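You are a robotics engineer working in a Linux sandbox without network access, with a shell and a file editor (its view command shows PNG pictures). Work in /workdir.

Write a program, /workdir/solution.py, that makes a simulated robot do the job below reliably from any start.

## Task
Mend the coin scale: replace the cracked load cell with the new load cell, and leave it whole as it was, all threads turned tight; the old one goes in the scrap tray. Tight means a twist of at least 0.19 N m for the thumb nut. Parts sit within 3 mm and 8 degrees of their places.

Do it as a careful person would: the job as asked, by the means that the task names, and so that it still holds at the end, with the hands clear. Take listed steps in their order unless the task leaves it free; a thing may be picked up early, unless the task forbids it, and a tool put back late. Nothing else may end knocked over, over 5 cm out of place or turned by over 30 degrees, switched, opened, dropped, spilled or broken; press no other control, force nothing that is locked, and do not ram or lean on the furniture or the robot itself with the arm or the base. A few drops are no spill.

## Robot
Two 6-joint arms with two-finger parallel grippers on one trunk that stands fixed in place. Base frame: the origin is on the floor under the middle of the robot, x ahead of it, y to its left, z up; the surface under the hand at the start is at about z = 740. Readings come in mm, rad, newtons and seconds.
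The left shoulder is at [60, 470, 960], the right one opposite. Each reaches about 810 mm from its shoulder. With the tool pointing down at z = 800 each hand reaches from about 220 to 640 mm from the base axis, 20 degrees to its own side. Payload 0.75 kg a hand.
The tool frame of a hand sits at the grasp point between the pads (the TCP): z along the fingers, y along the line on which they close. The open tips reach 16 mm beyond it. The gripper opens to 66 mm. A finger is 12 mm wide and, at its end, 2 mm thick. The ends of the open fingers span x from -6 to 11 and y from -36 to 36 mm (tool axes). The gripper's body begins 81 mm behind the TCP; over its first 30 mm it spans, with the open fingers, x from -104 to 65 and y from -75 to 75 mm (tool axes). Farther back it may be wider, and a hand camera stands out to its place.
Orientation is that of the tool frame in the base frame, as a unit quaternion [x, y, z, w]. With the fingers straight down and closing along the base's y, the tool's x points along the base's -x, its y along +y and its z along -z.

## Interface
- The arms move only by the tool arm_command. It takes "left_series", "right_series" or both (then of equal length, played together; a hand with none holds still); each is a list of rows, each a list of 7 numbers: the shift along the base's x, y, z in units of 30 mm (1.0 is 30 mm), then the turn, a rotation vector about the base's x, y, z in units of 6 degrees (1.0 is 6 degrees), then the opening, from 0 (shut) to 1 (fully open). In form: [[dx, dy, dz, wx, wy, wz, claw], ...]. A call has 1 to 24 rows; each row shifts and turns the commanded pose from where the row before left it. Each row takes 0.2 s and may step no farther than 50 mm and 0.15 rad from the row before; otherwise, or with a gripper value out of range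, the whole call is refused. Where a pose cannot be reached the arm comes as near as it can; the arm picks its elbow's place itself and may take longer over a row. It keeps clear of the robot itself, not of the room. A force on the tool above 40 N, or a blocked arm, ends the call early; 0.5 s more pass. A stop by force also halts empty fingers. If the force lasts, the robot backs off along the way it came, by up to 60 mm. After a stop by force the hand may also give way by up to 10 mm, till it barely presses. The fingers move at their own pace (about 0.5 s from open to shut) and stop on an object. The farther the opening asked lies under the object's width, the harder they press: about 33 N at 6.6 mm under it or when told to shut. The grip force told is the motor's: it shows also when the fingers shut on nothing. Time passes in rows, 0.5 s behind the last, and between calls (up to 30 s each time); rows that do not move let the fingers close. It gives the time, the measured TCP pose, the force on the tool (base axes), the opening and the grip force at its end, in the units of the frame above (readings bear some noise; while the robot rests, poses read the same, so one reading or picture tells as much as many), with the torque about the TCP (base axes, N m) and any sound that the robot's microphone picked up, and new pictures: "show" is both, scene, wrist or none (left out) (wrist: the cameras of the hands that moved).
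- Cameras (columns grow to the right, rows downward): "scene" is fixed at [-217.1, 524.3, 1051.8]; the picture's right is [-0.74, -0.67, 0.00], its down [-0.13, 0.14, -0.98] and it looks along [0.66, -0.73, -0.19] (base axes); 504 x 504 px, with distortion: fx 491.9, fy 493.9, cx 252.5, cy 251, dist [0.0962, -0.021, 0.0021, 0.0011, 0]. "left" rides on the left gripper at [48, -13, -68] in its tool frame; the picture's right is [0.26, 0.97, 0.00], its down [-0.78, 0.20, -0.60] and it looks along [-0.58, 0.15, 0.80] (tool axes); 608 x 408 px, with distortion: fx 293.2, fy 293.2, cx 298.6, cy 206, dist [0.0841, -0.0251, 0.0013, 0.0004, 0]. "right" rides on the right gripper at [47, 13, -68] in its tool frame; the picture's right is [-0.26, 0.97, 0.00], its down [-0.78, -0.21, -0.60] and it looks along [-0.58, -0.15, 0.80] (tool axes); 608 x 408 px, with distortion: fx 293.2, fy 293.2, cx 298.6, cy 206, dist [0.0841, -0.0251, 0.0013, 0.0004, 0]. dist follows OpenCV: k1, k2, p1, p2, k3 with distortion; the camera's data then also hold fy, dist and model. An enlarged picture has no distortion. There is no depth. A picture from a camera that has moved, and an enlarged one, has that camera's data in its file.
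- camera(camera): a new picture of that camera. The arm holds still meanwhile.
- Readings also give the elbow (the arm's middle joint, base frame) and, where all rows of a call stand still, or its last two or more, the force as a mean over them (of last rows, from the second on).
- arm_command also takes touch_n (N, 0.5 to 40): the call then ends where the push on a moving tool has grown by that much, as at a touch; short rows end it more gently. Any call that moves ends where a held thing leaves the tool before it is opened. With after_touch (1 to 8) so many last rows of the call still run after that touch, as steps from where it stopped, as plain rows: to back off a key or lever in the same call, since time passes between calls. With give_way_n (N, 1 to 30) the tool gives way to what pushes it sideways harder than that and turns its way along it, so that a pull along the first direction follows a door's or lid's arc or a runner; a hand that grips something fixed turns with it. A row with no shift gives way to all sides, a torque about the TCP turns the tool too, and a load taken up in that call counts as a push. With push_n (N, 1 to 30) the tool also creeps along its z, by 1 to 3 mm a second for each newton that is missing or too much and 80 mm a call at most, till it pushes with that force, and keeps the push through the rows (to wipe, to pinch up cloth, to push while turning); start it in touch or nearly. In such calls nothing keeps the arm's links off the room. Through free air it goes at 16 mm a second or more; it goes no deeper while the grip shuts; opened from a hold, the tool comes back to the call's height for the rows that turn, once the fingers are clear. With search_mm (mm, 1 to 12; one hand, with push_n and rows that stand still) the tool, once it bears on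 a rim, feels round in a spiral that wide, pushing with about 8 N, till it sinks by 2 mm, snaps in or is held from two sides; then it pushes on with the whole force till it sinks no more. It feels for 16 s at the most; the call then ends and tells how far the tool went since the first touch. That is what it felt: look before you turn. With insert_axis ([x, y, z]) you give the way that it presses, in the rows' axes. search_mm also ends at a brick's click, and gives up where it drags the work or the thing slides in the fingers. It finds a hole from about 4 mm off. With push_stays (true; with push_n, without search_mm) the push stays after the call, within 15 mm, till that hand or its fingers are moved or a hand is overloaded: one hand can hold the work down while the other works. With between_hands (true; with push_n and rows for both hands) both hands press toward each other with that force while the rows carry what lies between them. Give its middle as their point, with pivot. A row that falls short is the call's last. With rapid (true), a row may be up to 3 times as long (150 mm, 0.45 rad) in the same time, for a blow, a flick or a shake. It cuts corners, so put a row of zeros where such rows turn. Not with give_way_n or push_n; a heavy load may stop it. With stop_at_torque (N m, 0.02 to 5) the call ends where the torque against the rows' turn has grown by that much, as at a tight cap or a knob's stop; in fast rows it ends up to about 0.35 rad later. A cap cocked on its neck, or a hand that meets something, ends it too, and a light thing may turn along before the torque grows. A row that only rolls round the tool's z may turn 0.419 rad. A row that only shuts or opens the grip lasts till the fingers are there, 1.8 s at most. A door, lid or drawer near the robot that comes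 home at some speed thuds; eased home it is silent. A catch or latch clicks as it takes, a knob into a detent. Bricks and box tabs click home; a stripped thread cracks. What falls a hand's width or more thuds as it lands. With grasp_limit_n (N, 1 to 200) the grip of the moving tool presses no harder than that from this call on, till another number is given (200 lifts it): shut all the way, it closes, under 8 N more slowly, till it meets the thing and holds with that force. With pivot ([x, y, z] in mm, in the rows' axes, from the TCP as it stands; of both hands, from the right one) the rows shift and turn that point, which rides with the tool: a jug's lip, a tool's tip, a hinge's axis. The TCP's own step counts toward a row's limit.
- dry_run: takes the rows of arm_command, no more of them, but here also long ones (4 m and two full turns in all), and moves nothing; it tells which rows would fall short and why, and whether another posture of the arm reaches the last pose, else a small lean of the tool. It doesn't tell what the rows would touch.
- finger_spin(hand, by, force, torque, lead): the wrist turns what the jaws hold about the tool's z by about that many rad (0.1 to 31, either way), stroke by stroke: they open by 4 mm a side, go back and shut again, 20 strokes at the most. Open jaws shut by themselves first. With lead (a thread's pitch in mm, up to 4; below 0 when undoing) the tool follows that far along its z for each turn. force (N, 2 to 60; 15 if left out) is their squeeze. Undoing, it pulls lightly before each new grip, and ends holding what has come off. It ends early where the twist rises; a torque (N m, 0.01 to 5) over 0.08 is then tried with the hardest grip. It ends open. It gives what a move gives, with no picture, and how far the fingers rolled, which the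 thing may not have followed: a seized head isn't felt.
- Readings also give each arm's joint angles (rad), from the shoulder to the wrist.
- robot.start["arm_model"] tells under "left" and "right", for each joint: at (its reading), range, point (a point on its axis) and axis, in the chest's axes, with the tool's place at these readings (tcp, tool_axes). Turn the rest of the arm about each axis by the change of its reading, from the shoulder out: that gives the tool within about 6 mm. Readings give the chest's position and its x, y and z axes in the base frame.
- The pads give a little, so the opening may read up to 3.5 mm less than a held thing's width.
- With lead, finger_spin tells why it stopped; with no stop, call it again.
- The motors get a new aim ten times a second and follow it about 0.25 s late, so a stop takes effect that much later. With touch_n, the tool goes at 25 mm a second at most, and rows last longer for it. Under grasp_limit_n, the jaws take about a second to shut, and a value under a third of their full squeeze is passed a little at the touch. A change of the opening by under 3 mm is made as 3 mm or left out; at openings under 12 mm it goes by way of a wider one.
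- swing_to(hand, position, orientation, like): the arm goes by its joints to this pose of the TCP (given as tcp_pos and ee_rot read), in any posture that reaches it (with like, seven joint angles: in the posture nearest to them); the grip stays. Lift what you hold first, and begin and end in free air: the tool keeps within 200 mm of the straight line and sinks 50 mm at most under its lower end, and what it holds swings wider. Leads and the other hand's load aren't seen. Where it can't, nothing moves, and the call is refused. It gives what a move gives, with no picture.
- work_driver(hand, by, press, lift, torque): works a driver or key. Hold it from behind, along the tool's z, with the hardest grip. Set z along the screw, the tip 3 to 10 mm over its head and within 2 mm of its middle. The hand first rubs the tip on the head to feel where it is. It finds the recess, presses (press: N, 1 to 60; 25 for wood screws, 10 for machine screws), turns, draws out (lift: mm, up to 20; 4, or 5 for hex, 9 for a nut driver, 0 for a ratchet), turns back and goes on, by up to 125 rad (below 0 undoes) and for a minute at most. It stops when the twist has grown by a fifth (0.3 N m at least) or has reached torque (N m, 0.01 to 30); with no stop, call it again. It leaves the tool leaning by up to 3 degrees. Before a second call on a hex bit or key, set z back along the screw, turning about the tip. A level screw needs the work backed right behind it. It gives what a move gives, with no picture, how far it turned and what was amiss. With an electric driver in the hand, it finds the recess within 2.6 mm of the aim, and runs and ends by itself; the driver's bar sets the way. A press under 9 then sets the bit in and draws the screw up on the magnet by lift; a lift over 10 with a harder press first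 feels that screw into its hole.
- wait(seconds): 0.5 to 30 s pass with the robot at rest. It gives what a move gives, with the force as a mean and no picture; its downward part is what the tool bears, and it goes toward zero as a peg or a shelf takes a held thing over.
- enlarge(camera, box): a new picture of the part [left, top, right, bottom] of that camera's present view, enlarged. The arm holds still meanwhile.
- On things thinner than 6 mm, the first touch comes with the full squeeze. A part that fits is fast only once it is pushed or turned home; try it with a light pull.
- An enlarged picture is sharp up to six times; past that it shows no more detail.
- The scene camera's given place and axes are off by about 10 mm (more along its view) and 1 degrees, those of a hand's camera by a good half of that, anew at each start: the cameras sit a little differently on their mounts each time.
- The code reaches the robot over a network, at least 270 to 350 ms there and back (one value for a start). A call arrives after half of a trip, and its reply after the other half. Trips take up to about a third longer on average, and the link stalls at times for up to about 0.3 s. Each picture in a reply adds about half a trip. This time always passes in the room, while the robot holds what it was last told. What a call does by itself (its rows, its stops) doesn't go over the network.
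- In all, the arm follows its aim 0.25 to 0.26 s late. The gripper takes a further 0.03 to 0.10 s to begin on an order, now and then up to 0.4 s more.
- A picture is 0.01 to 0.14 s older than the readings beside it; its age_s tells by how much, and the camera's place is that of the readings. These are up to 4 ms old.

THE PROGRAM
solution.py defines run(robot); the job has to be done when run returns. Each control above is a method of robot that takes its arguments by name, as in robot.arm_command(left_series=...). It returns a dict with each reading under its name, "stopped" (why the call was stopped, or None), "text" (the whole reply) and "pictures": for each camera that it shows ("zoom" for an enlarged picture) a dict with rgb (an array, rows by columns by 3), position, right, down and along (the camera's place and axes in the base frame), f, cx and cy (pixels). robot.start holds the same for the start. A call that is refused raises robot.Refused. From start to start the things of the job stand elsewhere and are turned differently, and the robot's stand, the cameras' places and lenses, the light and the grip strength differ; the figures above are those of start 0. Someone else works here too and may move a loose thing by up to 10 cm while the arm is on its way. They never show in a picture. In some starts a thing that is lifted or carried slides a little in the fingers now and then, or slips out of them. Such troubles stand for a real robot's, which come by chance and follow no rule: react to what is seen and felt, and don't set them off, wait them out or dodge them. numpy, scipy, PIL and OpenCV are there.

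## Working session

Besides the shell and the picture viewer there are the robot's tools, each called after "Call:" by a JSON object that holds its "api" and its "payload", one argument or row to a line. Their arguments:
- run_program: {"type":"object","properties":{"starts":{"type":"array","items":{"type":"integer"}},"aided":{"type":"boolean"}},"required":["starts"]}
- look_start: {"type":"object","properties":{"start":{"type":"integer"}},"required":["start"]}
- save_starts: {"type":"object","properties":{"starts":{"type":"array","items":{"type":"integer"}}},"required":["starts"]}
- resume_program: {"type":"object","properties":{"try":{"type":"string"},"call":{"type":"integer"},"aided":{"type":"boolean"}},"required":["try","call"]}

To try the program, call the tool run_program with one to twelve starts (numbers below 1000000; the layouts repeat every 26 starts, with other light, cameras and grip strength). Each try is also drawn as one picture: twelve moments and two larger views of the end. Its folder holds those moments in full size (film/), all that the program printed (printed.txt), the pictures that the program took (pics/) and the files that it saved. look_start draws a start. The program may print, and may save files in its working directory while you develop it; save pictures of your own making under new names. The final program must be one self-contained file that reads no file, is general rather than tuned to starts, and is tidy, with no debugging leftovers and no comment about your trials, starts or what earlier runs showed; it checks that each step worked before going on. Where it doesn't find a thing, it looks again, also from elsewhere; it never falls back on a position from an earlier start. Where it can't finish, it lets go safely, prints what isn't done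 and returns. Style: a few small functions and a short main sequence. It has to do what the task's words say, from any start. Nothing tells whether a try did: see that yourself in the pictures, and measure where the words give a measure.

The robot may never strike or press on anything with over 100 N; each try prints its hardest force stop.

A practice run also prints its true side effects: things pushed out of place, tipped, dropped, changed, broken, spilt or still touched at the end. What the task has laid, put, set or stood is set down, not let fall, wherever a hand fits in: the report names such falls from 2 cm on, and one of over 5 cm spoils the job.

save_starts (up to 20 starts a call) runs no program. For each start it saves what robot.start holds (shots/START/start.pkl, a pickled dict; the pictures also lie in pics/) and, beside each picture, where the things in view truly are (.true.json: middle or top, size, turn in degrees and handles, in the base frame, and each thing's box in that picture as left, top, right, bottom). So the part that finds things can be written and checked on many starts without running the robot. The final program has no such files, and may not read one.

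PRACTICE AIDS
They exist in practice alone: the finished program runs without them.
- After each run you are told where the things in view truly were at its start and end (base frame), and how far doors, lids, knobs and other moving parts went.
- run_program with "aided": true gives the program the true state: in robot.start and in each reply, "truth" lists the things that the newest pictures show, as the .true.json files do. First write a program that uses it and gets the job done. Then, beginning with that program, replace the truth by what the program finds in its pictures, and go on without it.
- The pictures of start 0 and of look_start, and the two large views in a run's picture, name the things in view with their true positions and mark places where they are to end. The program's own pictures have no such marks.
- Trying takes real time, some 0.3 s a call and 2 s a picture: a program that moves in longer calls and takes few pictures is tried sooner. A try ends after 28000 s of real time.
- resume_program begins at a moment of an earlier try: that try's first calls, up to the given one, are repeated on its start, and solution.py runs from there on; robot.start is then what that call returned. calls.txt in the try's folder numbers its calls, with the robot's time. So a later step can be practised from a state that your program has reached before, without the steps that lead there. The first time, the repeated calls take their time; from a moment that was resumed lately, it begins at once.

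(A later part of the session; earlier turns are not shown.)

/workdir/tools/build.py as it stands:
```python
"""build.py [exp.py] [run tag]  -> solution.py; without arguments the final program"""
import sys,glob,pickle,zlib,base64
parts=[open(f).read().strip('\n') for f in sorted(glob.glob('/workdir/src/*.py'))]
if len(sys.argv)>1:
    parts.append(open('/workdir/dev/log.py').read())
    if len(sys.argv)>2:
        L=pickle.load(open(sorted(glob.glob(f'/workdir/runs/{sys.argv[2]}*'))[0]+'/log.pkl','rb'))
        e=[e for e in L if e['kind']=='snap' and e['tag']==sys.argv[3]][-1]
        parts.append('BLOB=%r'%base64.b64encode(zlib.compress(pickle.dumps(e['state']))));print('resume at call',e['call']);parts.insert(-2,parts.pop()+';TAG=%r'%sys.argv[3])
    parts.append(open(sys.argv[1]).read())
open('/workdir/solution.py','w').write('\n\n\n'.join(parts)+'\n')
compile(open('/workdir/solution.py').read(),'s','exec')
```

```bash
cd /workdir; cat src/30_photo.py src/40_arm.py
```

```text
# ---------------------------------------------------------------- finding a known shape in a picture

FAINT, PAD = 0.015, 90
# How far from the outline edges are sought, round by round (pixels).
WIDE, MIDDLING, NARROW = (8, 6, 4, 3, 2, 2, 1.4, 1, 1), (4, 3, 2, 2, 1.4, 1.4, 1, 1, 0.8, 0.8), (1.4, 1, 1, 0.8, 0.8, 0.8)
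# Tests on the logs of green over red, of green over blue, and of the brightness over the board's.
COLOURS = {'board': lambda a, b, c: np.hypot(a - 0.08, b - 0.27) < 0.11,
           'green': lambda a, b, c: (a > 0.25) & (b > 0.08),
           'blue': lambda a, b, c: (a > 0.15) & (b < -0.12) & (c > -0.9),
           'brass': lambda a, b, c: (b > 0.52) & (a < -0.05),
           'red': lambda a, b, c: (a < -0.35) & (b < 0.25),
           'grey': lambda a, b, c: np.hypot(a + 0.03, b - 0.04) < 0.09}


class Photo:
    """A picture; poses here are in the camera's axes (right, down, along)."""

    def __init__(self, picture):
        self.rgb = np.asarray(picture['rgb'])
        self.size = np.array(self.rgb.shape[1::-1])
        self.focus = np.array([picture['f'], picture.get('fy', picture['f'])])
        self.middle = np.array([picture['cx'], picture['cy']])
        self.dist = np.array(picture.get('dist', np.zeros(5)), float)
        self.told = np.eye(4)
        self.told[:3] = np.column_stack([picture[k] for k in ('right', 'down', 'along', 'position')])
        self.told[:3, :3] = Rotation.from_matrix(self.told[:3, :3]).as_matrix()
        self.smooth = cv2.GaussianBlur(self.rgb.astype(np.float32), (0, 0), 0.8)
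        level = cv2.GaussianBlur(self.smooth, (0, 0), 6) + 30
        gx, gy = (cv2.Sobel(self.smooth, cv2.CV_32F, *d, scale=1 / 8) / level for d in ((1, 0), (0, 1)))
        self.slopes = np.dstack([(gx * gx).mean(2), (gx * gy).mean(2), (gy * gy).mean(2)])
        red, green, blue = np.moveaxis(np.log(self.smooth + 12), 2, 0)
        self.tint, self.maps = np.dstack([green - red, green - blue, green]), {}
        board = np.hypot(green - red - 0.08, green - blue - 0.27) < 0.16
        self.tint -= np.median(self.tint[board], 0) - [0.08, 0.27, 0] if board.sum() > 5000 else [0, 0, 4.9]

    def colour(self, name):
        return COLOURS[name](*np.moveaxis(self.tint, 2, 0))

    def cover(self, blockers):
        """The pixels that these (shape, pose, margin) cover."""
        mask = np.zeros(self.rgb.shape[:2], np.uint8)
        for points in (carry(T, corners) for shape, T, _ in blockers for corners in shape.corners):
            if points[:, 2].min() > 2:
                cv2.fillConvexPoly(mask, cv2.convexHull(self.project(points).astype(np.int32)), 1)
        return cv2.dilate(mask, np.ones((9, 9), np.uint8)) > 0

    def project(self, points):
        xy = points[:, :2] / points[:, 2:].clip(1)
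        r2 = (xy ** 2).sum(1, keepdims=True).clip(None, 2)
        k1, k2, p1, p2 = self.dist[:4]
        xy = xy * (1 + k1 * r2 + k2 * r2 ** 2 + 2 * (xy @ [p2, p1]).clip(-1, 1)[:, None]) + r2 * [p2, p1]
        return xy * self.focus + self.middle

    def rays(self, pixels):
        K = np.array([[self.focus[0], 0, self.middle[0]], [0, self.focus[1], self.middle[1]], [0, 0, 1]])
        xy = cv2.undistortPoints(np.array(pixels, float).reshape(-1, 1, 2), K, self.dist).reshape(-1, 2)
        return np.c_[xy, np.ones(len(xy))]

    def ground(self, view):
        """Where the ray of each pixel meets the board."""
        camera = inv(view)
        rays = self.rays(np.indices(self.size).T) @ camera[:3, :3].T
        return (camera[:2, 3] - camera[2, 3] * rays[:, :2] / rays[:, 2:].clip(None, -0.01)).reshape(*self.size[::-1], 2)

    def inside(self, pixels, border=3):
        return ((pixels > border) & (pixels < self.size - 1 - border)).all(-1)

    @staticmethod
    def edginess(slopes, nx, ny):
        """The tone's slope across the direction (nx, ny), less that along it."""
        xx, xy, yy = np.moveaxis(slopes, -1, 0)
        across = (xx * nx * nx + 2 * xy * nx * ny + yy * ny * ny).clip(0)
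        return (np.sqrt(across) - 1.5 * np.sqrt((xx + yy - across).clip(0))).clip(0)

    def profile(self, pixels, normals, offsets):
        grid = (pixels[:, None] + normals[:, None] * offsets[:, None]).astype(np.float32)
        slopes = cv2.remap(self.slopes, grid[..., 0], grid[..., 1], cv2.INTER_CUBIC)
        return self.edginess(slopes, normals[:, :1], normals[:, 1:])

    def edge_maps(self, blur):
        """How near each pixel is to an edge, for twelve directions of the edge."""
        if blur not in self.maps:
            maps = []
            for a in np.arange(12) * np.pi / 12:
                e = self.edginess(self.slopes, np.cos(a), np.sin(a)).astype(np.float32) ** 2
                e = cv2.dilate(e / (e + FAINT ** 2), np.ones((3, 3)))
                maps.append(cv2.GaussianBlur(e, (0, 0), blur) - 0.6 * cv2.GaussianBlur(e, (0, 0), 3 * blur + 2))
            self.maps[blur] = np.pad(np.array(maps), ((0, 0), (PAD, PAD), (PAD, PAD)))
        return self.maps[blur]

    def outline(self, shape, T, blockers=()):
        """The shape's visible edge points, with their pixels, normals and weights."""
        index = shape.seen_from(inv(T)[:3, 3])
        points = carry(T, shape.points[index])
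        pixels = self.project(points)
        keep = self.inside(pixels)
        keep[keep] = ~hidden(points[keep], blockers)
        index, pixels = index[keep], pixels[keep]
        along = 10 * (self.project(carry(T, shape.points[index] + 0.1 * shape.steps[index])) - pixels)
        length = norm(along, axis=1) + 1e-9
        return shape.points[index], pixels, along[:, ::-1] * [1, -1] / length[:, None], (length / 4).clip(None, 1.5)


def scan(photo, shape, T, blockers, reach, blur=2):
    """Slide the shape's outline over the picture; gives the best score and that shift in pixels."""
    _, pixels, normals, weights = photo.outline(shape, T, blockers)
    if len(pixels) < 12:
        return 0, np.zeros(2)
    maps, reach = photo.edge_maps(blur), int(min(reach, PAD - 2)) // 2 * 2
    bins = np.round(np.arctan2(normals[:, 1], normals[:, 0]) * 12 / np.pi).astype(int) % 12
    total = np.zeros((reach + 1, reach + 1), np.float32)
    for (u, v), b, w in zip(np.round(pixels).astype(int) + PAD, bins, weights.astype(np.float32)):
        total += w * maps[b, v - reach:v + reach + 1:2, u - reach:u + reach + 1:2]
    v, u = np.unravel_index(total.argmax(), total.shape)
    return total.max() / (weights.sum() + 10), np.array([u, v]) * 2.0 - reach


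def edge_pull(photo, T, outline, width):
    """Normal equations that draw the outline onto the edges within about width pixels of it."""
    points, pixels, normals, weights = outline
    offsets = np.arange(-np.ceil(2.5 * width + 1), np.ceil(2.5 * width + 1) + 0.1, 0.5)
    e = photo.profile(pixels, normals, offsets)
    before, here, after = e[:, :-2], e[:, 1:-1], e[:, 2:]
    where = offsets[1:-1] + 0.25 * (after - before) / (2 * here - before - after).clip(1e-6)
    likely = ((here > before) & (here >= after)) * here ** 2 / (here ** 2 + FAINT ** 2)
    likely = likely * np.sqrt(here / (here + 4 * FAINT)) * np.exp(-0.5 * (where / width).clip(-9, 9) ** 2)
    total = likely.sum(1)
    miss = (likely * where.clip(-99, 99)).sum(1) / (total + 1e-9)
    w = weights * total / (total + 0.1) / width ** 2
    moves = [T @ pose(d[:3], d[3:]) for d in 0.01 * np.eye(6)]
    J = np.column_stack([((photo.project(carry(M, points)) - pixels) * normals).sum(1) * 100 for M in moves])
    support = (weights * (total / (total + 0.1))).sum()
    return J.T @ (J * w[:, None]), J.T @ (w * miss), support / (weights.sum() + 5)


def settle(views, T, guess, spread, widths):
    """Fit one pose to views (photo, shape, blockers, to the camera's axes), held near guess by spread (own axes).

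    Gives the pose, the share of the outline that found an edge, and the pose's covariance."""
    prior = np.diag(1 / np.square(spread, dtype=float))
    outlines = None
    for k, width in enumerate(widths):
        if k % 3 == 0:
            outlines = [photo.outline(shape, V @ T, blockers) for photo, shape, blockers, V in views]
        H, g, shares = prior.copy(), prior @ six(inv(T) @ guess), [0]
        for (photo, _, _, V), (points, _, normals, weights) in zip(views, outlines):
            if len(points) > 5:
                outline = points, photo.project(carry(V @ T, points)), normals, weights
                h, pull, share = edge_pull(photo, V @ T, outline, width)
                H, g, shares = H + h, g + pull, shares + [share]
        step = np.linalg.solve(H, g)
        T = T @ pose(step[:3], step[3:])
    return T, sum(shares) / len(views), inv(H)


def find(photo, shape, guess, blockers, spread, reach=0, still=False):
    """Fit a shape near its guessed pose, also after sliding it by up to reach pixels.

    One that should have stayed still is fitted to the very nearest edges too."""
    views, starts = [(photo, shape, blockers, SAME)], [(guess, MIDDLING)] + [(guess, NARROW)] * still
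    if reach > 4:
        shift = scan(photo, shape, guess, blockers, reach)[1] * carry(guess, shape.points)[:, 2].mean() / photo.focus
        starts.append((pose(np.r_[shift, 0]) @ guess, MIDDLING))
    return max((settle(views, T, guess, spread, widths) for T, widths in starts), key=lambda fit: fit[1])


def blobs(mask, near, count):
    """The middles of the mask's patches, large ones in parts, from the pixel near outward."""
    mask = cv2.morphologyEx(mask.astype(np.uint8), cv2.MORPH_OPEN, np.ones((3, 3), np.uint8))
    labels = cv2.connectedComponents(cv2.dilate(mask, np.ones((9, 9), np.uint8)))[1]
    pixels, middles = np.argwhere(mask)[:, ::-1], []
    while len(pixels) and len(middles) < count:
        u, v = pixels[norm(pixels - near, axis=1).argmin()]
        patch = (norm(pixels - (u, v), axis=1) < 90) & (labels[pixels[:, 1], pixels[:, 0]] == labels[v, u])
        middles += [pixels[patch].mean(0)] * int(patch.sum() > 30)
        pixels = pixels[~patch]
    return middles


def hidden(points, blockers):
    """Which points, in the camera's axes, lie behind one of the blockers (shape, pose, margin)."""
    behind = points[:, 2] < 20
    for shape, T, margin in blockers:
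        behind |= shape.hides(inv(T)[:3, 3], carry(inv(T), points), margin)
    return behind


def hunt(photo, view, shape, anchor, pixels, blockers, spread, rests=(SAME,)):
    """Fits of a shape whose point anchor shows near one of the pixels, in one of its rests and with any yaw.

    The first of the blockers are the fingers; on the others it may lie."""
    camera, tries, heights = inv(view), [], np.arange(64, -1, -4)
    for pixel, rest in product(pixels, rests):
        ray, point, scores = photo.rays([pixel])[0], carry(rest, anchor), []
        slope = camera[2, :3] @ ray
        if slope > -0.3:
            continue
        floor = (heights * hidden(np.outer((heights - camera[2, 3]) / slope, ray), blockers[1:])).max()
        depth = (floor + point[2] - camera[2, 3]) / slope
        for yaw in range(0, 360, 9):
            T = view @ at(*carry(camera, depth * ray), yaw) @ pose(-point) @ rest
            score, shift = scan(photo, shape, T, blockers[:1], 26, 3)
            scores.append((score, pose(np.r_[shift * depth / photo.focus, 0]) @ T))
        tries += sorted(scores, key=lambda t: -t[0])[:3]
    best = [T for _, T in sorted(tries, key=lambda t: -t[0])[:5 + len(rests)]]
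    return sorted((settle([(photo, shape, blockers, SAME)], T, T, spread, WIDE) for T in best), key=lambda fit: -fit[1])
# ---------------------------------------------------------------- an arm

# The joints are base, shoulder, elbow, forearm, wrist and tool; they turn about the z or y of the link before.
JOINTS, AXES, KINK = [0, 1, 3, 4, 5, 6], (2, 1, 1, 2, 1, 2), np.array([0, 1, -1, 0, 0, 0]) * np.arctan(0.2)
# By how much the soft joints yield to weight and to friction (rad; DROOP and DRAG for each mm of lever).
DROOP, DRAG = np.array([0, 5.3, 2.4, 0, 0, 0]) / 1e5, np.array([0, 2.5, 0.9, 0, 0, 0]) / 1e5
PLAY = np.array([5.2, 0, 3.4, 1.2, 0.3, 4.5]) / 1000
# How unsure the commanded pose (mm, degrees), the joints' further sag (rad) and their friction are at first,
# how much the joints scatter at the end of a move, and how far a stop upsets their aims (rad).
SLACK = np.r_[2, 2, 4, 0.4, 0.4, 0.6, np.array([1.5, 3, 3, 1.5, 1.5, 1.5]) / 1000, np.full(6, 0.35)]
SCATTER, UPSET = np.array([[0.8, 1, 1, 2, 2.5, 3], [3, 7, 7, 3, 5, 15]]) / 1000
# How far the true pose may be from that by the motors: for good, and till the arm has moved on.
LASTING = np.r_[0.03, 0.015, 0.015, 0.05, 0.05, 0.05, 30, 30, 10, 0.4, 0.4, 5, 1.2, 1.2, 1.2, 0.4, 0.4, 0.4]
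PASSING = np.r_[1, 1, 1, 0.25, 0.25, 0.25]
# A fine move aims the fingertips and their yaw, with the shoulder and the wrist's joints alone.
FINE = np.array([[1, 0, 0, 0, -0.35, 0], [0, 1, 0, 0.35, 0, 0], [0, 0, 1, 0, 0, 0], [0, 0, 0, 0, 0, 1]])
NIMBLE = [1, 3, 4, 5]


class Trouble(Exception):
    """A step did not work."""


def skew(v):
    return np.array([[0, -v[2], v[1]], [v[2], 0, -v[0]], [-v[1], v[0], 0]])


def kalman(doubt, H, noise, miss):
    """The correction that a measurement asks for, the doubt that remains, and how surprising it was."""
    spread = inv(H @ doubt @ H.T + noise)
    gain = doubt @ H.T @ spread
    doubt = doubt - gain @ H @ doubt
    return gain @ miss, (doubt + doubt.T) / 2, miss @ spread @ miss


class Linkage:
    """An arm's geometry by its motors, in the base's axes."""

    def __init__(self, start, name):
        model, self.side = start['arm_model'][name], 1 if name == 'left' else -1
        self.shoulder = pose(start['chest position']) @ pose(model['point'][1])
        chain = [*np.array(model['point'])[[1, 3, 5]], model['tcp']]
        self.upper, self.fore, self.hand = norm(np.diff(chain, axis=0), axis=1)
        self.limits = np.array(model['range'])[JOINTS] + KINK[:, None]

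    def angles(self, reading):
        return np.array(reading)[JOINTS] * np.where(np.array(AXES) == 2, -self.side, 1) + KINK

    def forward(self, q):
        """The tool's pose, and how it changes with each joint."""
        T, frames = self.shoulder, []
        for axis, angle, length in zip(AXES, np.degrees(q), (0, self.upper, self.fore, 0, 0, self.hand)):
            frames.append((T[:3, axis], T[:3, 3]))
            T = T @ pose(turn=SAME[axis, :3] * angle) @ pose((0, 0, length))
        axes, pivots = np.moveaxis(frames, 1, 0)
        return T, np.vstack([np.cross(axes, T[:3, 3] - pivots).T, np.degrees(axes).T])

    def inverse(self, T):
        """The joint angles for a pose of the tool, or for the nearest that does not stretch the arm straight."""
        x, y, z = carry(T, (0, 0, -self.hand)) - self.shoulder[:3, 3]
        a, b = self.upper, self.fore
        bend = np.arccos(np.clip((x * x + y * y + z * z - a * a - b * b) / (2 * a * b), -0.85, 0.95))
        yaw, pitch = np.arctan2(y, x), np.arctan2(np.hypot(x, y), z) - np.arctan2(b * np.sin(bend), a + b * np.cos(bend))
        M = (at(yaw=np.degrees(yaw)) @ pose(turn=(0, np.degrees(pitch + bend), 0))).T @ T
        return np.array([yaw, pitch, bend, np.arctan2(M[1, 2], M[0, 2]), np.arccos(M[2, 2]), np.arctan2(M[2, 1], -M[2, 0])])


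class Arm(Linkage):
    """An arm that learns its errors from pictures; its poses are the tool's, in the scale's axes.

    The errors are the joints' offsets, those of the base and the tool, and a rest that fades with travel.
    From where its joints come to rest it also learns what it has to ask of them."""

    def __init__(self, robot, name):
        super().__init__(robot.start, name)
        self.robot, self.name, self.opening, self.mount = robot, name, 66, None
        self.base, self.errors, self.doubt = np.eye(4), np.zeros(24), np.diag(np.r_[LASTING, PASSING] ** 2)
        self.sag, self.rub, self.lag, self.slack = np.zeros(6), np.ones(6), np.zeros(6), np.diag(SLACK ** 2)
        self.q = self.angles(robot.start[name + '_joint angles'])
        self.read(robot.start)
        self.aim = self.aim_for(self.q)

    def placed(self, q, errors=None):
        offsets, base, tool, rest = (self.errors if errors is None else errors).reshape(4, 6)
        return nudged(pose(base[:3], base[3:]) @ self.base @ self.forward(q + offsets)[0] @ pose(tool[:3], tool[3:]), rest)

    def solve(self, goal):
        offsets, base, tool, rest = self.errors.reshape(4, 6)
        goal = inv(pose(base[:3], base[3:]) @ self.base) @ nudged(goal, -rest) @ inv(pose(tool[:3], tool[3:]))
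        return (self.inverse(goal) - offsets + np.pi) % (2 * np.pi) - np.pi

    def solve_fine(self, goal):
        q, turned = np.r_[self.q[:3], self.solve(goal)[3:]], np.kron(np.eye(2), self.base[:3, :3])
        for _ in range(3):
            q[NIMBLE] += np.linalg.solve((FINE @ turned @ self.forward(q)[1])[:, NIMBLE], FINE @ gap(self.placed(q), goal))
        return q

    def room(self, q):
        return np.minimum(q - self.limits[:, 0], self.limits[:, 1] - q).min()

    def strain(self, goal):
        """How near to the end of its reach the arm is at this pose: 0 is easy, inf is beyond it."""
        q = self.solve(goal)
        if not 0.42 < q[2] < 2.5 or q[4] < 0.55 or self.room(q) < 0.12:
            return np.inf
        return max(0, 0.8 - q[2]) ** 2 * 20

    @property
    def now(self):
        return self.placed(self.q)

    @property
    def view(self):
        """Takes the scale's axes to the camera's."""
        return self.mount @ inv(self.now)

    def read(self, reply):
        told = pose(reply[self.name + '_tcp_pos'], Rotation.from_quat(reply[self.name + '_ee_rot']).as_rotvec(True))
        q = self.angles(reply[self.name + '_joint angles'])
        T, J = self.forward(q)
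        q = q + kalman(np.eye(6) * 0.0006 ** 2, J, np.diag(np.repeat([0.15, 0.055], 3) ** 2), gap(T, told))[0]
        fade = np.r_[np.ones(18), np.full(6, np.exp(-0.02 - norm(q - self.q) / 0.4))]
        self.errors = self.errors * fade
        self.doubt = self.doubt * np.outer(fade, fade) + np.diag(
            np.r_[LASTING * 0.003, PASSING] ** 2 * (1 - fade[-1] ** 2))
        self.slack += np.diag(np.r_[SLACK[:6] ** 2 / 300, SLACK[6:12] ** 2 * norm((q - self.q)[:3]) / 20, np.zeros(6)])
        self.q, self.reply, self.width = q, reply, reply[self.name + '_gripper_width']
        self.push, self.twist = reply[self.name + '_contact_force'][2], reply[self.name + '_moment'][2]

    def sensitivity(self):
        steps = np.diag(np.r_[LASTING, PASSING] / 100)
        return np.column_stack([gap(self.now, self.placed(self.q, self.errors + s)) / s.sum() for s in steps])

    def learn(self, seen, noise):
        """Take in a sighting of the tool's pose, with its covariance; one that is far off is refused."""
        step, doubt, surprise = kalman(self.doubt, self.sensitivity(), noise, gap(self.now, seen))
        if surprise > 50:
            self.doubt[18:, 18:] += np.diag(4 * PASSING ** 2)
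            return False
        self.errors, self.doubt = self.errors + step, doubt
        return True

    def photo(self):
        return Photo(self.robot.camera(camera=self.name)['pictures'][self.name])

    def close_up(self, photo, point):
        """An enlarged picture round a point that is given in the tool's axes."""
        half = photo.size / 8
        middle = photo.project(carry(self.mount, [point]))[0].clip(half, photo.size - half)
        box = np.r_[middle - half, middle + half].astype(int).tolist()
        return Photo(self.robot.enlarge(camera=self.name, box=box)['pictures']['zoom'])

    def friction(self, q):
        return self.lag * (PLAY + DRAG * np.abs(self.forward(q)[1][2]))

    def aim_for(self, q):
        """The pose to ask for so that the soft joints come to rest at q."""
        return self.forward(q + DROOP * self.forward(q)[1][2] + self.sag + self.rub * self.friction(q))[0]

    def swayed(self):
        """How the joints give way to a change of the commanded pose: a shift, and a turn about the tool's axes."""
        T, J = self.forward(self.q)
        return inv(J) @ np.block([[np.eye(3), np.zeros((3, 3))], [np.zeros((3, 3)), T[:3, :3]]])

    def adapt(self, goal):
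        """Learn from how the joints that have moved missed the angles they were sent to."""
        sway = self.swayed()
        noise = np.diag(np.where(np.abs(self.lag) > 0.5, SCATTER, 0.05) ** 2) + 0.5 * sway[:, :3] @ sway[:, :3].T
        H = np.c_[sway, -np.eye(6), -np.diag(self.friction(goal))]
        step, self.slack, _ = kalman(self.slack, H, noise, self.q - goal)
        self.aim = pose(step[:3]) @ self.aim @ pose(turn=step[3:6])
        self.sag, self.rub = self.sag + step[6:12], (self.rub + step[12:]).clip(0.3, 2.5)

    def halt(self):
        """A stop sets the commanded pose anew, to about where it bears the arm's weight."""
        upset = inv(self.swayed()) * UPSET
        self.aim, self.lag = self.forward(self.q + 0.85 * DROOP * self.forward(self.q)[1][2])[0], np.zeros(6)
        self.slack[:6, :6] += upset @ upset.T

    def rows_to(self, q):
        aim = self.aim_for(q)
        step, self.aim = gap(self.aim, aim), aim
        count = int(max(norm(step[:3]) / 48, norm(step[3:]) / 25)) + 1
        return [[*(step[:3] / 30 / count), *(step[3:] / 6 / count), self.opening / 66]] * count

    def follow(self, path, free=True, opening=None, **options):
        """Open or shut the fingers, then run through these joint angles; gives the reason for a stop.

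        Each joint is led by its friction; one that is to stand still is eased to where friction holds it best."""
        path, rows = np.unwrap([self.q, *path], axis=0).clip(*(self.limits + [0.04, -0.04]).T), []
        self.lag = self.lag * ((np.ptp(path, axis=0) > 0.001) & (opening is None))
        if opening is not None:
            rows += self.rows_to(self.q)
            self.opening = min(opening, 66)
            rows += self.rows_to(self.q)
        for step, q in zip(np.diff(path, axis=0), path[1:]):
            self.lag = np.clip(self.lag + step / 0.002, -1, 1)
            rows += self.rows_to(q)
        for part in np.array_split(np.array(rows), (len(rows) + 23) // 24):
            rapid = {'rapid': True} if norm(part[:, 3:6], axis=1).max() > 1.4 else {}
            self.read(self.robot.arm_command(**{self.name + '_series': part.tolist()}, **rapid, **options))
            if self.reply['stopped']:
                self.halt()
                return self.reply['stopped']
        if free and self.push < 5:
            self.adapt(path[-1])
        return None

    def line(self, start, goal, pace=30):
        """Poses along a straight line, with a soft start and end; the hand turns as the joints would have it."""
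        first, last = self.solve(start), self.solve(goal)
        turns = np.abs(last - first) @ [1, 0, 0, 1, 1, 0.4]
        count, poses = int(1.4 * max(norm(gap(start, goal)[:3]) / pace, turns / 0.12)) + 1, []
        for t in (1 - np.cos(np.arange(1, count + 1) / count * np.pi)) / 2:
            poses.append(self.placed(first + t * (last - first)))
            poses[-1][:3, 3] = start[:3, 3] + t * (goal[:3, 3] - start[:3, 3])
        return poses

    def move(self, *goals, pace=30, **options):
        way = [T for a, b in zip((self.now,) + goals, goals) for T in self.line(a, b, pace)]
        return self.follow([self.solve(T) for T in way], **options)

    def press(self, goals):
        """Make a fine step to each of these poses, which the held thing may be kept from."""
        return self.follow([self.solve_fine(goal) for goal in goals], free=False)

    def nearer(self, T, by):
        """The pose T, shifted level toward the shoulder."""
        inward = (self.base @ self.shoulder)[:2, 3] - T[:2, 3]
        return at(*(by * inward / norm(inward))) @ T

    def run_up(self, goal):
        """A pose a little above the goal and nearer the shoulder: on the way from there all joints move."""
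        return raised(self.nearer(goal, 2.5), 7)

    def trim(self, goal, within, height):
        """Creep up on a pose in free air, sideways and in height; tells whether it was there already."""
        for count, within in enumerate([within] * 4 + [3]):
            miss = FINE @ gap(self.now, goal)
            if abs(miss[2]) < height and norm(miss * [1, 1, 0, 0.8]) < within:
                return count == 0
            if abs(miss[2]) < height and norm(gap(self.now, goal)[3:5]) < 1.5 and count < 4:
                self.follow([self.solve_fine(raised(goal, -miss[2]))])
            else:
                self.move(self.run_up(goal), goal, pace=6)
        if norm(gap(self.now, goal)[:3]) > 5:
            raise Trouble(f'the {self.name} hand cannot get to its place')
        return False

    def open(self, width):
        self.follow([], free=False, opening=width)
```

```bash
cd /workdir; cat src/50_bench.py
```

```text
# ---------------------------------------------------------------- what lies on the bench

# How far a fit may stray from what is expected (mm, degrees): in the tool's axes for a held thing, else level.
HELD, SLID = (2.5, 0.4, 2.5, 0.6, 2, 0.6), (10, 0.5, 10, 1, 15, 1)
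ON_STUD, SEATED = (0.4, 0.4, 4, 0.5, 0.5, 0.1), (0.8, 0.8, 1.5, 0.7, 0.5, 1.2)
# The turns after which a thing rests on the board.
UPRIGHT, TOPPLED, ON_END = [(0, 0, 0)], [(0, 180, 0), (0, 90, 0), (0, -90, 0)], [(90, 0, 0), (-90, 0, 0)]
HALF_TURN = [(0, 0, 0), (0, 0, 180)]


class Thing:
    """A loose thing, long along its y; its pose is in the scale's axes, or in the tool's while an arm holds it.

    It looks the same after the turns in twins. It is gripped at one of its holds (cost, yaw, y) with the
    fingertips at the height low, and slides by depth onto its seat, which lies at mount on the thing
    under it, or on the scale."""

    def __init__(self, name, colour, shape, size, twins, holds=(), low=0, depth=0, mount=SAME, under=None):
        self.name, self.shape, self.size, self.colour = name, shape, np.array(size), colour
        self.mark = LABELS if shape is CELL else shape.points
        self.holds, self.low, self.depth, self.mount, self.under = holds, low, depth, mount, under
        self.pose, self.seated, self.lost, self.width, self.holder = self.seat, True, False, size[0], None
        self.middle, self.blur = at(z=size[2] / 2), 2.5 + norm(size) / 40
        self.twins = [self.middle @ pose(turn=turn) @ inv(self.middle) for turn in twins]

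    @property
    def seat(self):
        return (self.under.pose if self.under.seated else self.under.seat) @ self.mount if self.under else self.mount

    @property
    def sits(self):
        return (np.abs(gap(self.seat, self.pose)) < [3, 3, 2.8, 6, 6, 6]).all()

    def snug(self):
        """Put its pose right for a thing on its seat, which leaves it play only sideways and in yaw."""
        off = six(inv(self.seat) @ self.pose)
        self.pose, self.seated = self.seat @ at(off[0], yaw=off[5]), True

    def lose(self, why):
        self.pose = self.holder.now @ self.pose if self.holder else self.pose
        self.holder, self.seated, self.lost = None, False, True
        raise Trouble(f'the {self.name} {why}')

    def height(self, P):
        """How far it is off the ground at the pose P."""
        return over_ground(carry(P, np.vstack(self.shape.corners))).min()

    def across(self, grip):
        return self.size[np.abs(grip[:3, 1]).argmax()]

    def resting(self, turns):
        """Its poses on the board after these turns."""
        return [at(z=np.abs(T[2, :3]) @ self.size / 2) @ T @ inv(self.middle) for T in (pose(turn=t) for t in turns)]

    def face(self, direction):
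        """The normal of its face that is nearest to a direction, both in its own axes."""
        normal = direction * (np.abs(direction) == np.abs(direction).max())
        normal = direction * [1, 1, 0] if self.shape is NUT and not normal[2] else normal
        return normal / norm(normal)

    def slant(self, axis):
        """The turn, in the outer axes, that would set one of its faces square to that axis."""
        turn = np.cross(self.pose[:3, :3] @ self.face(self.pose[axis, :3]), SAME[axis, :3])
        return np.degrees(turn) / np.sinc(norm(turn) / np.pi)

    def squared(self):
        """Its pose in the hand, put right so that it lies flat against both pads."""
        T = self.pose @ self.middle
        return nudged(T, np.r_[0, -T[1, 3], 0, self.slant(1)]) @ inv(self.middle)

    def coloured(self, photo, T, blockers):
        """How much of its mark, as far as the picture shows it, has its colour."""
        points = carry(T, self.mark[~self.shape.hides(inv(T)[:3, 3], self.mark)])
        pixels = photo.project(points)
        u, v = pixels[photo.inside(pixels) & ~hidden(points, blockers)].round().astype(int).T
        near = cv2.dilate(photo.colour(self.colour).astype(np.uint8), np.ones((9, 9), np.uint8))
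        return (near[v, u].sum() + 2) / (len(u) + 4)


def sideways(*spots):
    """The holds across a thing at these (cost, y), with the camera on either side."""
    return [(cost + 0.4 * (yaw > 0), yaw, y) for (cost, y), yaw in product(spots, (-90, 90))]


def upright(x, y, z, yaw=0, lean=0):
    """A tool pose whose camera looks along yaw, with the fingers leaning that way."""
    return at(x, y, z, yaw) @ pose(turn=(0, -lean, 0)) @ DOWN


class Bench:
    CELLS = np.stack(np.meshgrid(np.arange(-188, 100, 4.0), np.arange(-368, 370, 4.0), [0], indexing='ij'), -1)[:, :, 0]

    def __init__(self, robot):
        self.arms = [Arm(robot, 'left'), Arm(robot, 'right')]
        self.free, self.tried = np.zeros(self.CELLS.shape[:2], bool), []
        cell = CELL, (22, 130, 22), UPRIGHT, sideways((0, 22), (0.7, 8), (3, -22), (3, 40)), 5, 6.5, ON_PINS
        self.old, self.new = Thing('cracked load cell', 'red', *cell), Thing('new load cell', 'green', *cell)
        self.plate = Thing('clamp plate', 'blue', PLATE, (28, 78, 9), HALF_TURN + [(180, 0, 0), (0, 180, 0)],
                           sideways((0, 0), (2, -24), (2, 24)), 2.5, 18, at(0, STUD_Y, 50, 90))
        self.nuts = [Thing('thumb nut', 'brass', NUT, (26, 26, 13), UPRIGHT, [(0, a, 0) for a in range(0, 360, 30)],
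                           2.8, 3, at(x, STUD_Y, 58.8)) for x in (-STUD_X, STUD_X)]
        self.carrier = Thing('scoop carrier', 'grey', CARRIER, (30, 60, 20), HALF_TURN,
                             sideways((0, 0), (2, -18), (2, 18)), 5, 8.7, ON_CELL, self.new)
        self.scoop = Thing('coin scoop', 'grey', SCOOP, (56, 103, 27.2), HALF_TURN,
                           [(0, 90, -20), (0, -90, 20)] + sideways((2, 0)), 13, 7, ON_CARRIER, self.carrier)
        self.tray = Thing('scrap tray', 'red', TRAY, (100, 190, 30), HALF_TURN)
        self.things = [self.old, self.new, self.plate, *self.nuts, self.carrier, self.scoop, self.tray]
        for thing, y in ((self.new, 200), (self.tray, -200)):
            thing.pose, thing.seated, thing.lost = at(y=y), False, True

    def cells(self, points):
        return ((points[:, :2] - self.CELLS[0, 0, :2]) / 4).round().astype(np.int32)

    def lying(self, but=()):
        return [t for t in self.things if not t.lost and not t.holder and t not in but]

    def obstacles(self, but=()):
        return [(BASE, SAME)] + [(t.shape, t.pose) for t in self.lying(but)]

    def load(self, arm):
        return [t for t in self.things if t.holder is arm]

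    def blockers(self, arm, but=(), base=True):
        """What may hide things from this arm's camera, the fingers first."""
        view = arm.view
        return ([(fingers(round(arm.width)), arm.mount, 1.0)] + [(BASE, view, -1)] * base
                + [(t.shape, arm.mount @ t.pose, 1.5) for t in self.load(arm) if t not in but]
                + [(t.shape, view @ t.pose, 0.3) for t in self.lying(but)])

    def scale(self):
        return joined([(BASE, SAME)] + [(t.shape, t.pose) for t in self.things if t.seated])

    def sight_scale(self, arm, photo, start=None):
        """Correct the arm's errors by the scale as the picture shows it."""
        lever, H = np.eye(6), arm.sensitivity()
        lever[:3, 3:] = -np.radians(skew(arm.now[:3, 3]))
        doubt = np.sqrt(np.diag(inv(lever) @ H @ arm.doubt @ H.T @ inv(lever).T))
        T, share, cover = find(photo, self.scale(), arm.view if start is None else start,
                               self.blockers(arm, [t for t in self.things if t.seated], False),
                               3 * doubt + [2, 2, 2, 0.5, 0.5, 0.5], 8 + 6 * norm(doubt[:3]))
        noise = 9 * lever @ cover @ lever.T + np.diag(np.square([0.1, 0.1, 0.1, 0.05, 0.05, 0.05]))
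        return share > 0.5 and arm.learn(inv(T) @ arm.mount, noise)

    def jolt(self, by):
        """Allow for the board having been pushed by about that much."""
        for arm in self.arms:
            arm.doubt[[6, 7, 11], [6, 7, 11]] += np.square([by, by, by / 4])

    def chart(self, arm, photo):
        """Note which of the board's cells the picture shows bare."""
        points = carry(arm.view, self.CELLS.reshape(-1, 3))
        pixels = photo.project(points)
        index = np.flatnonzero(photo.inside(pixels) & (points[:, 2] > 0.4 * norm(points, axis=1)) & (points[:, 2] < 400))
        u, v = pixels[index].round().astype(int).T
        shown = ~photo.cover(self.blockers(arm))[v, u]
        self.free.flat[index[shown]] = photo.colour('board')[v, u][shown]

    def look(self, arm):
        photo = arm.photo()
        self.sight_scale(arm, photo)
        self.chart(arm, photo)
        return photo

    def spot(self, arm, photo, thing, guess, spread, reach=0):
        """Fit a thing near its guessed pose; tells whether it is there."""
        view, frame = (arm.mount, SAME) if thing.holder else (arm.view, levelled(guess @ thing.middle))
        own, blockers = inv(frame) @ guess, self.blockers(arm, [thing])
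        T, share, _ = find(photo, joined([(thing.shape, own)]), view @ frame, blockers, spread, reach, spread is HELD)
        thing.pose = inv(view) @ T @ own if share > 0.5 else thing.pose
        return share > 0.5

    def spot_lying(self, arm, photo, thing):
        """Fit a thing where it was last known to lie, level unless it leans; one that is not there is lost."""
        frame = levelled(thing.pose @ thing.middle)
        slant = thing.slant(2) @ frame[:3, :3]
        leans = np.abs(slant) > 2.5
        guess = frame @ pose(turn=slant * ~leans) @ inv(frame) @ thing.pose
        spread = np.r_[8, 8, 2, 0.6 + 2.4 * leans[:2], 8]
        if not self.spot(arm, photo, thing, guess, spread, 30) or thing.height(thing.pose) < -thing.blur - 4:
            thing.lose('does not lie as it did')

    def sight(self, arm):
        """A new picture, with what it takes to search it later."""
        return self.look(arm), self.blockers(arm), arm.view


# ---------------------------------------------------------------- finding a thing whose place is not known

def guesses(thing, sight, spot, radius, turns):
    """The poses that fit the patches of a thing's colour in a picture, within radius of a spot on the board."""
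    photo, blockers, view = sight
    mask = photo.colour(thing.colour) & (norm(photo.ground(view) - spot, axis=2) < radius) & ~photo.cover(blockers[:1])
    near, known = photo.project(carry(view, [(*spot, 10)])), photo.cover(blockers[1:])
    pixels = blobs(mask & ~known, near, 4) + blobs(mask & known, near, 2)
    spread = (20, 20, 5, 3, 1, 15) if turns is UPRIGHT else [10] * 6
    fits = hunt(photo, view, thing.shape, thing.mark.mean(0), pixels, blockers, spread, thing.resting(turns))
    return [inv(view) @ T for T, share, _ in fits if share > 0.5][:4]


def possible(thing, P, sight):
    """Whether a thing can lie at the pose P: in nothing else, and not in the air."""
    points, others = carry(P, thing.shape.points), [(shape, inv(sight[2]) @ T) for shape, T, _ in sight[1][1:]]
    near, sunk = (thing.height(P) < margin or any(shape.holds(carry(inv(T), points), margin) for shape, T in others)
                  for margin in (10, -thing.blur))
    twin = any(shape is thing.shape and norm(gap(T @ thing.middle, P @ thing.middle)[:3]) < 10 for shape, T in others)
    return near and not sunk and not twin


def weigh(thing, guess, sights, spread):
    """Fit a guessed pose to all the pictures; gives its merit and the pose.

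    Edges that are found and the right colour speak for it, missing ones against it."""
    frame = levelled(guess @ thing.middle)
    shape, merit = joined([(thing.shape, inv(frame) @ guess)]), 0
    F = settle([(photo, shape, blockers, view) for photo, blockers, view in sights], frame, frame, spread, WIDE)[0]
    P = F @ inv(frame) @ guess
    for photo, blockers, view in sights if possible(thing, P, sights[0]) else ():
        T, share, _ = settle([(photo, thing.shape, blockers, SAME)], view @ P, view @ P, [0.7] * 6, (3, 2, 1.4, 1, 1))
        length = photo.outline(thing.shape, T, blockers)[3].sum() * norm(T[:3, 3]) / norm(thing.size) / photo.focus[0]
        merit += (share + 0.2 * thing.coloured(photo, T, blockers) - 0.65) * length
    return merit, P


def discover(thing, sights, spot, radius, turns=UPRIGHT):
    """Search the pictures for a lost thing, resting after one of the turns; tells whether they agree on a pose."""
    poses = [thing.pose, raised(thing.pose, -thing.height(thing.pose)), raised(thing.seat, 3)]
    poses += [P for sight in sights for P in guesses(thing, sight, spot, radius, turns)]
    core, spread = pose(thing.shape.corners[0].mean(0)), (9, 9, 5, 2, 1, 9) if turns is UPRIGHT else (9, 9, 5, 12, 12, 9)
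    for _ in range(3):
        merit, P = max((weigh(thing, P, sights, spread) for P in poses), key=lambda fit: fit[0])
        poses = [P @ core @ at(yaw=yaw) @ pose(turn=turn) @ inv(core) for yaw, turn in product((0, 180), turns[:4])]
    if merit < 0.2:
        return False
    if thing.shape is NUT:
        P = P @ at(yaw=np.degrees(np.arctan2(-P[2, 0], P[2, 1])))
    thing.pose = min((P @ twin for twin in thing.twins), key=lambda T: tilt_of(T) + norm(gap(thing.pose, T)[3:]) / 4)
    return True


# ---------------------------------------------------------------- getting to know the bench

def rest(arm):
    """Take the hand up and out of the other one's way."""
    goal = arm.base @ upright(270, 450 * arm.side, 970, -30 * arm.side)
    if norm(gap(arm.now, goal)[:3]) > 60:
        arm.move(raised(arm.now, max(0, 130 - arm.now[2, 3])), goal, pace=40)


def calibrate_camera(arm):
    """Find the camera's true place on the hand from the fingers in its pictures."""
    views = []
    for width in (15, 40, 66):
        arm.open(width)
        photo = arm.photo()
        views.append((photo, fingers(arm.width, 8), (), SAME))
    told, fits = inv(photo.told) @ arm.forward(arm.q)[0], []
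    for depth in range(-24, 25, 6):
        T = at(z=depth) @ told
        shift = scan(*views[-1][:2], T, (), 60, 3)[1]
        T = pose(np.r_[shift * (97 + depth) / photo.focus, 0]) @ T
        fits.append(settle(views, T, told, (6, 6, 6, 0.5, 0.5, 0.5), WIDE))
    T, share, _ = max(fits, key=lambda fit: fit[1])
    if share > 0.5:
        arm.mount = T
    return share > 0.5


def find_scale(bench, arm):
    """Look for the scale by its blue plate, and move the arm's axes to it."""
    photo = arm.photo()
    blockers = [(fingers(66), arm.mount, 1.0)]
    pixels = blobs(photo.colour('blue') & ~photo.cover(blockers), photo.middle, 10)
    for T, share, _ in hunt(photo, arm.view, bench.scale(), np.array([0, STUD_Y, 57]), pixels, blockers,
                            (30, 30, 30, 6, 6, 10))[:1]:
        if share > 0.6:
            found = inv(arm.view) @ T
            arm.base = inv(at(*found[:2, 3], 0, yaw_of(found))) @ arm.base
            return bench.sight_scale(arm, photo, T)
    return False


def get_bearings(bench, arm):
    calibrated = False
    for x, y, yaw in ((370, 120, -40), (390, 20, 0), (370, 200, -10), (400, 40, -70), (300, 100, -20)):
        arm.move(arm.base @ upright(x, y * arm.side, 970, yaw * arm.side, 5))
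        calibrated = calibrated or calibrate_camera(arm)
        if calibrated and find_scale(bench, arm):
            return
    raise Trouble(f'the {arm.name} camera did not find the scale')


def viewpoints(arm):
    """Poses from which this arm's camera sees its side of the board."""
    poses = [upright(x, y * arm.side, z, yaw * arm.side, lean) for x, y, z, yaw, lean in (
        (-120, 20, 190, 0, -10), (-60, 90, 150, -60, 10), (10, 200, 180, -100, -10), (-30, 230, 220, -30, -10),
        (-140, 220, 230, 0, -10), (-60, 230, 170, -60, 10), (-150, 110, 170, -20, 10))]
    return [T for T in poses if arm.strain(T) < np.inf][:5]


def survey(bench):
    """Let each arm learn its errors, chart the board, and look out for the new cell and the tray."""
    for arm in bench.arms:
        arm.base = at(z=-749)
        rest(arm)
    for arm in bench.arms[::-1]:
        get_bearings(bench, arm)
        sights = []
        for T in viewpoints(arm):
            arm.move(T)
            sights.append(bench.sight(arm))
        rest(arm)
        for thing in (bench.new, bench.tray):
            thing.lost = thing.lost and not discover(thing, sights, (-60, 200 * arm.side), 260)
```

```bash
cd /workdir; python3 tools/build.py; wc solution.py; python3 -m pyflakes solution.py 2>/dev/null; grep -n -i "say(\|truth\|pickle\|open('" solution.py; md5sum solution.py; cp solution.py old/solution_l.py
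```

```text
 1647 10767 80805 solution.py
0a82180c18649edce4345e493b343e34  solution.py
```

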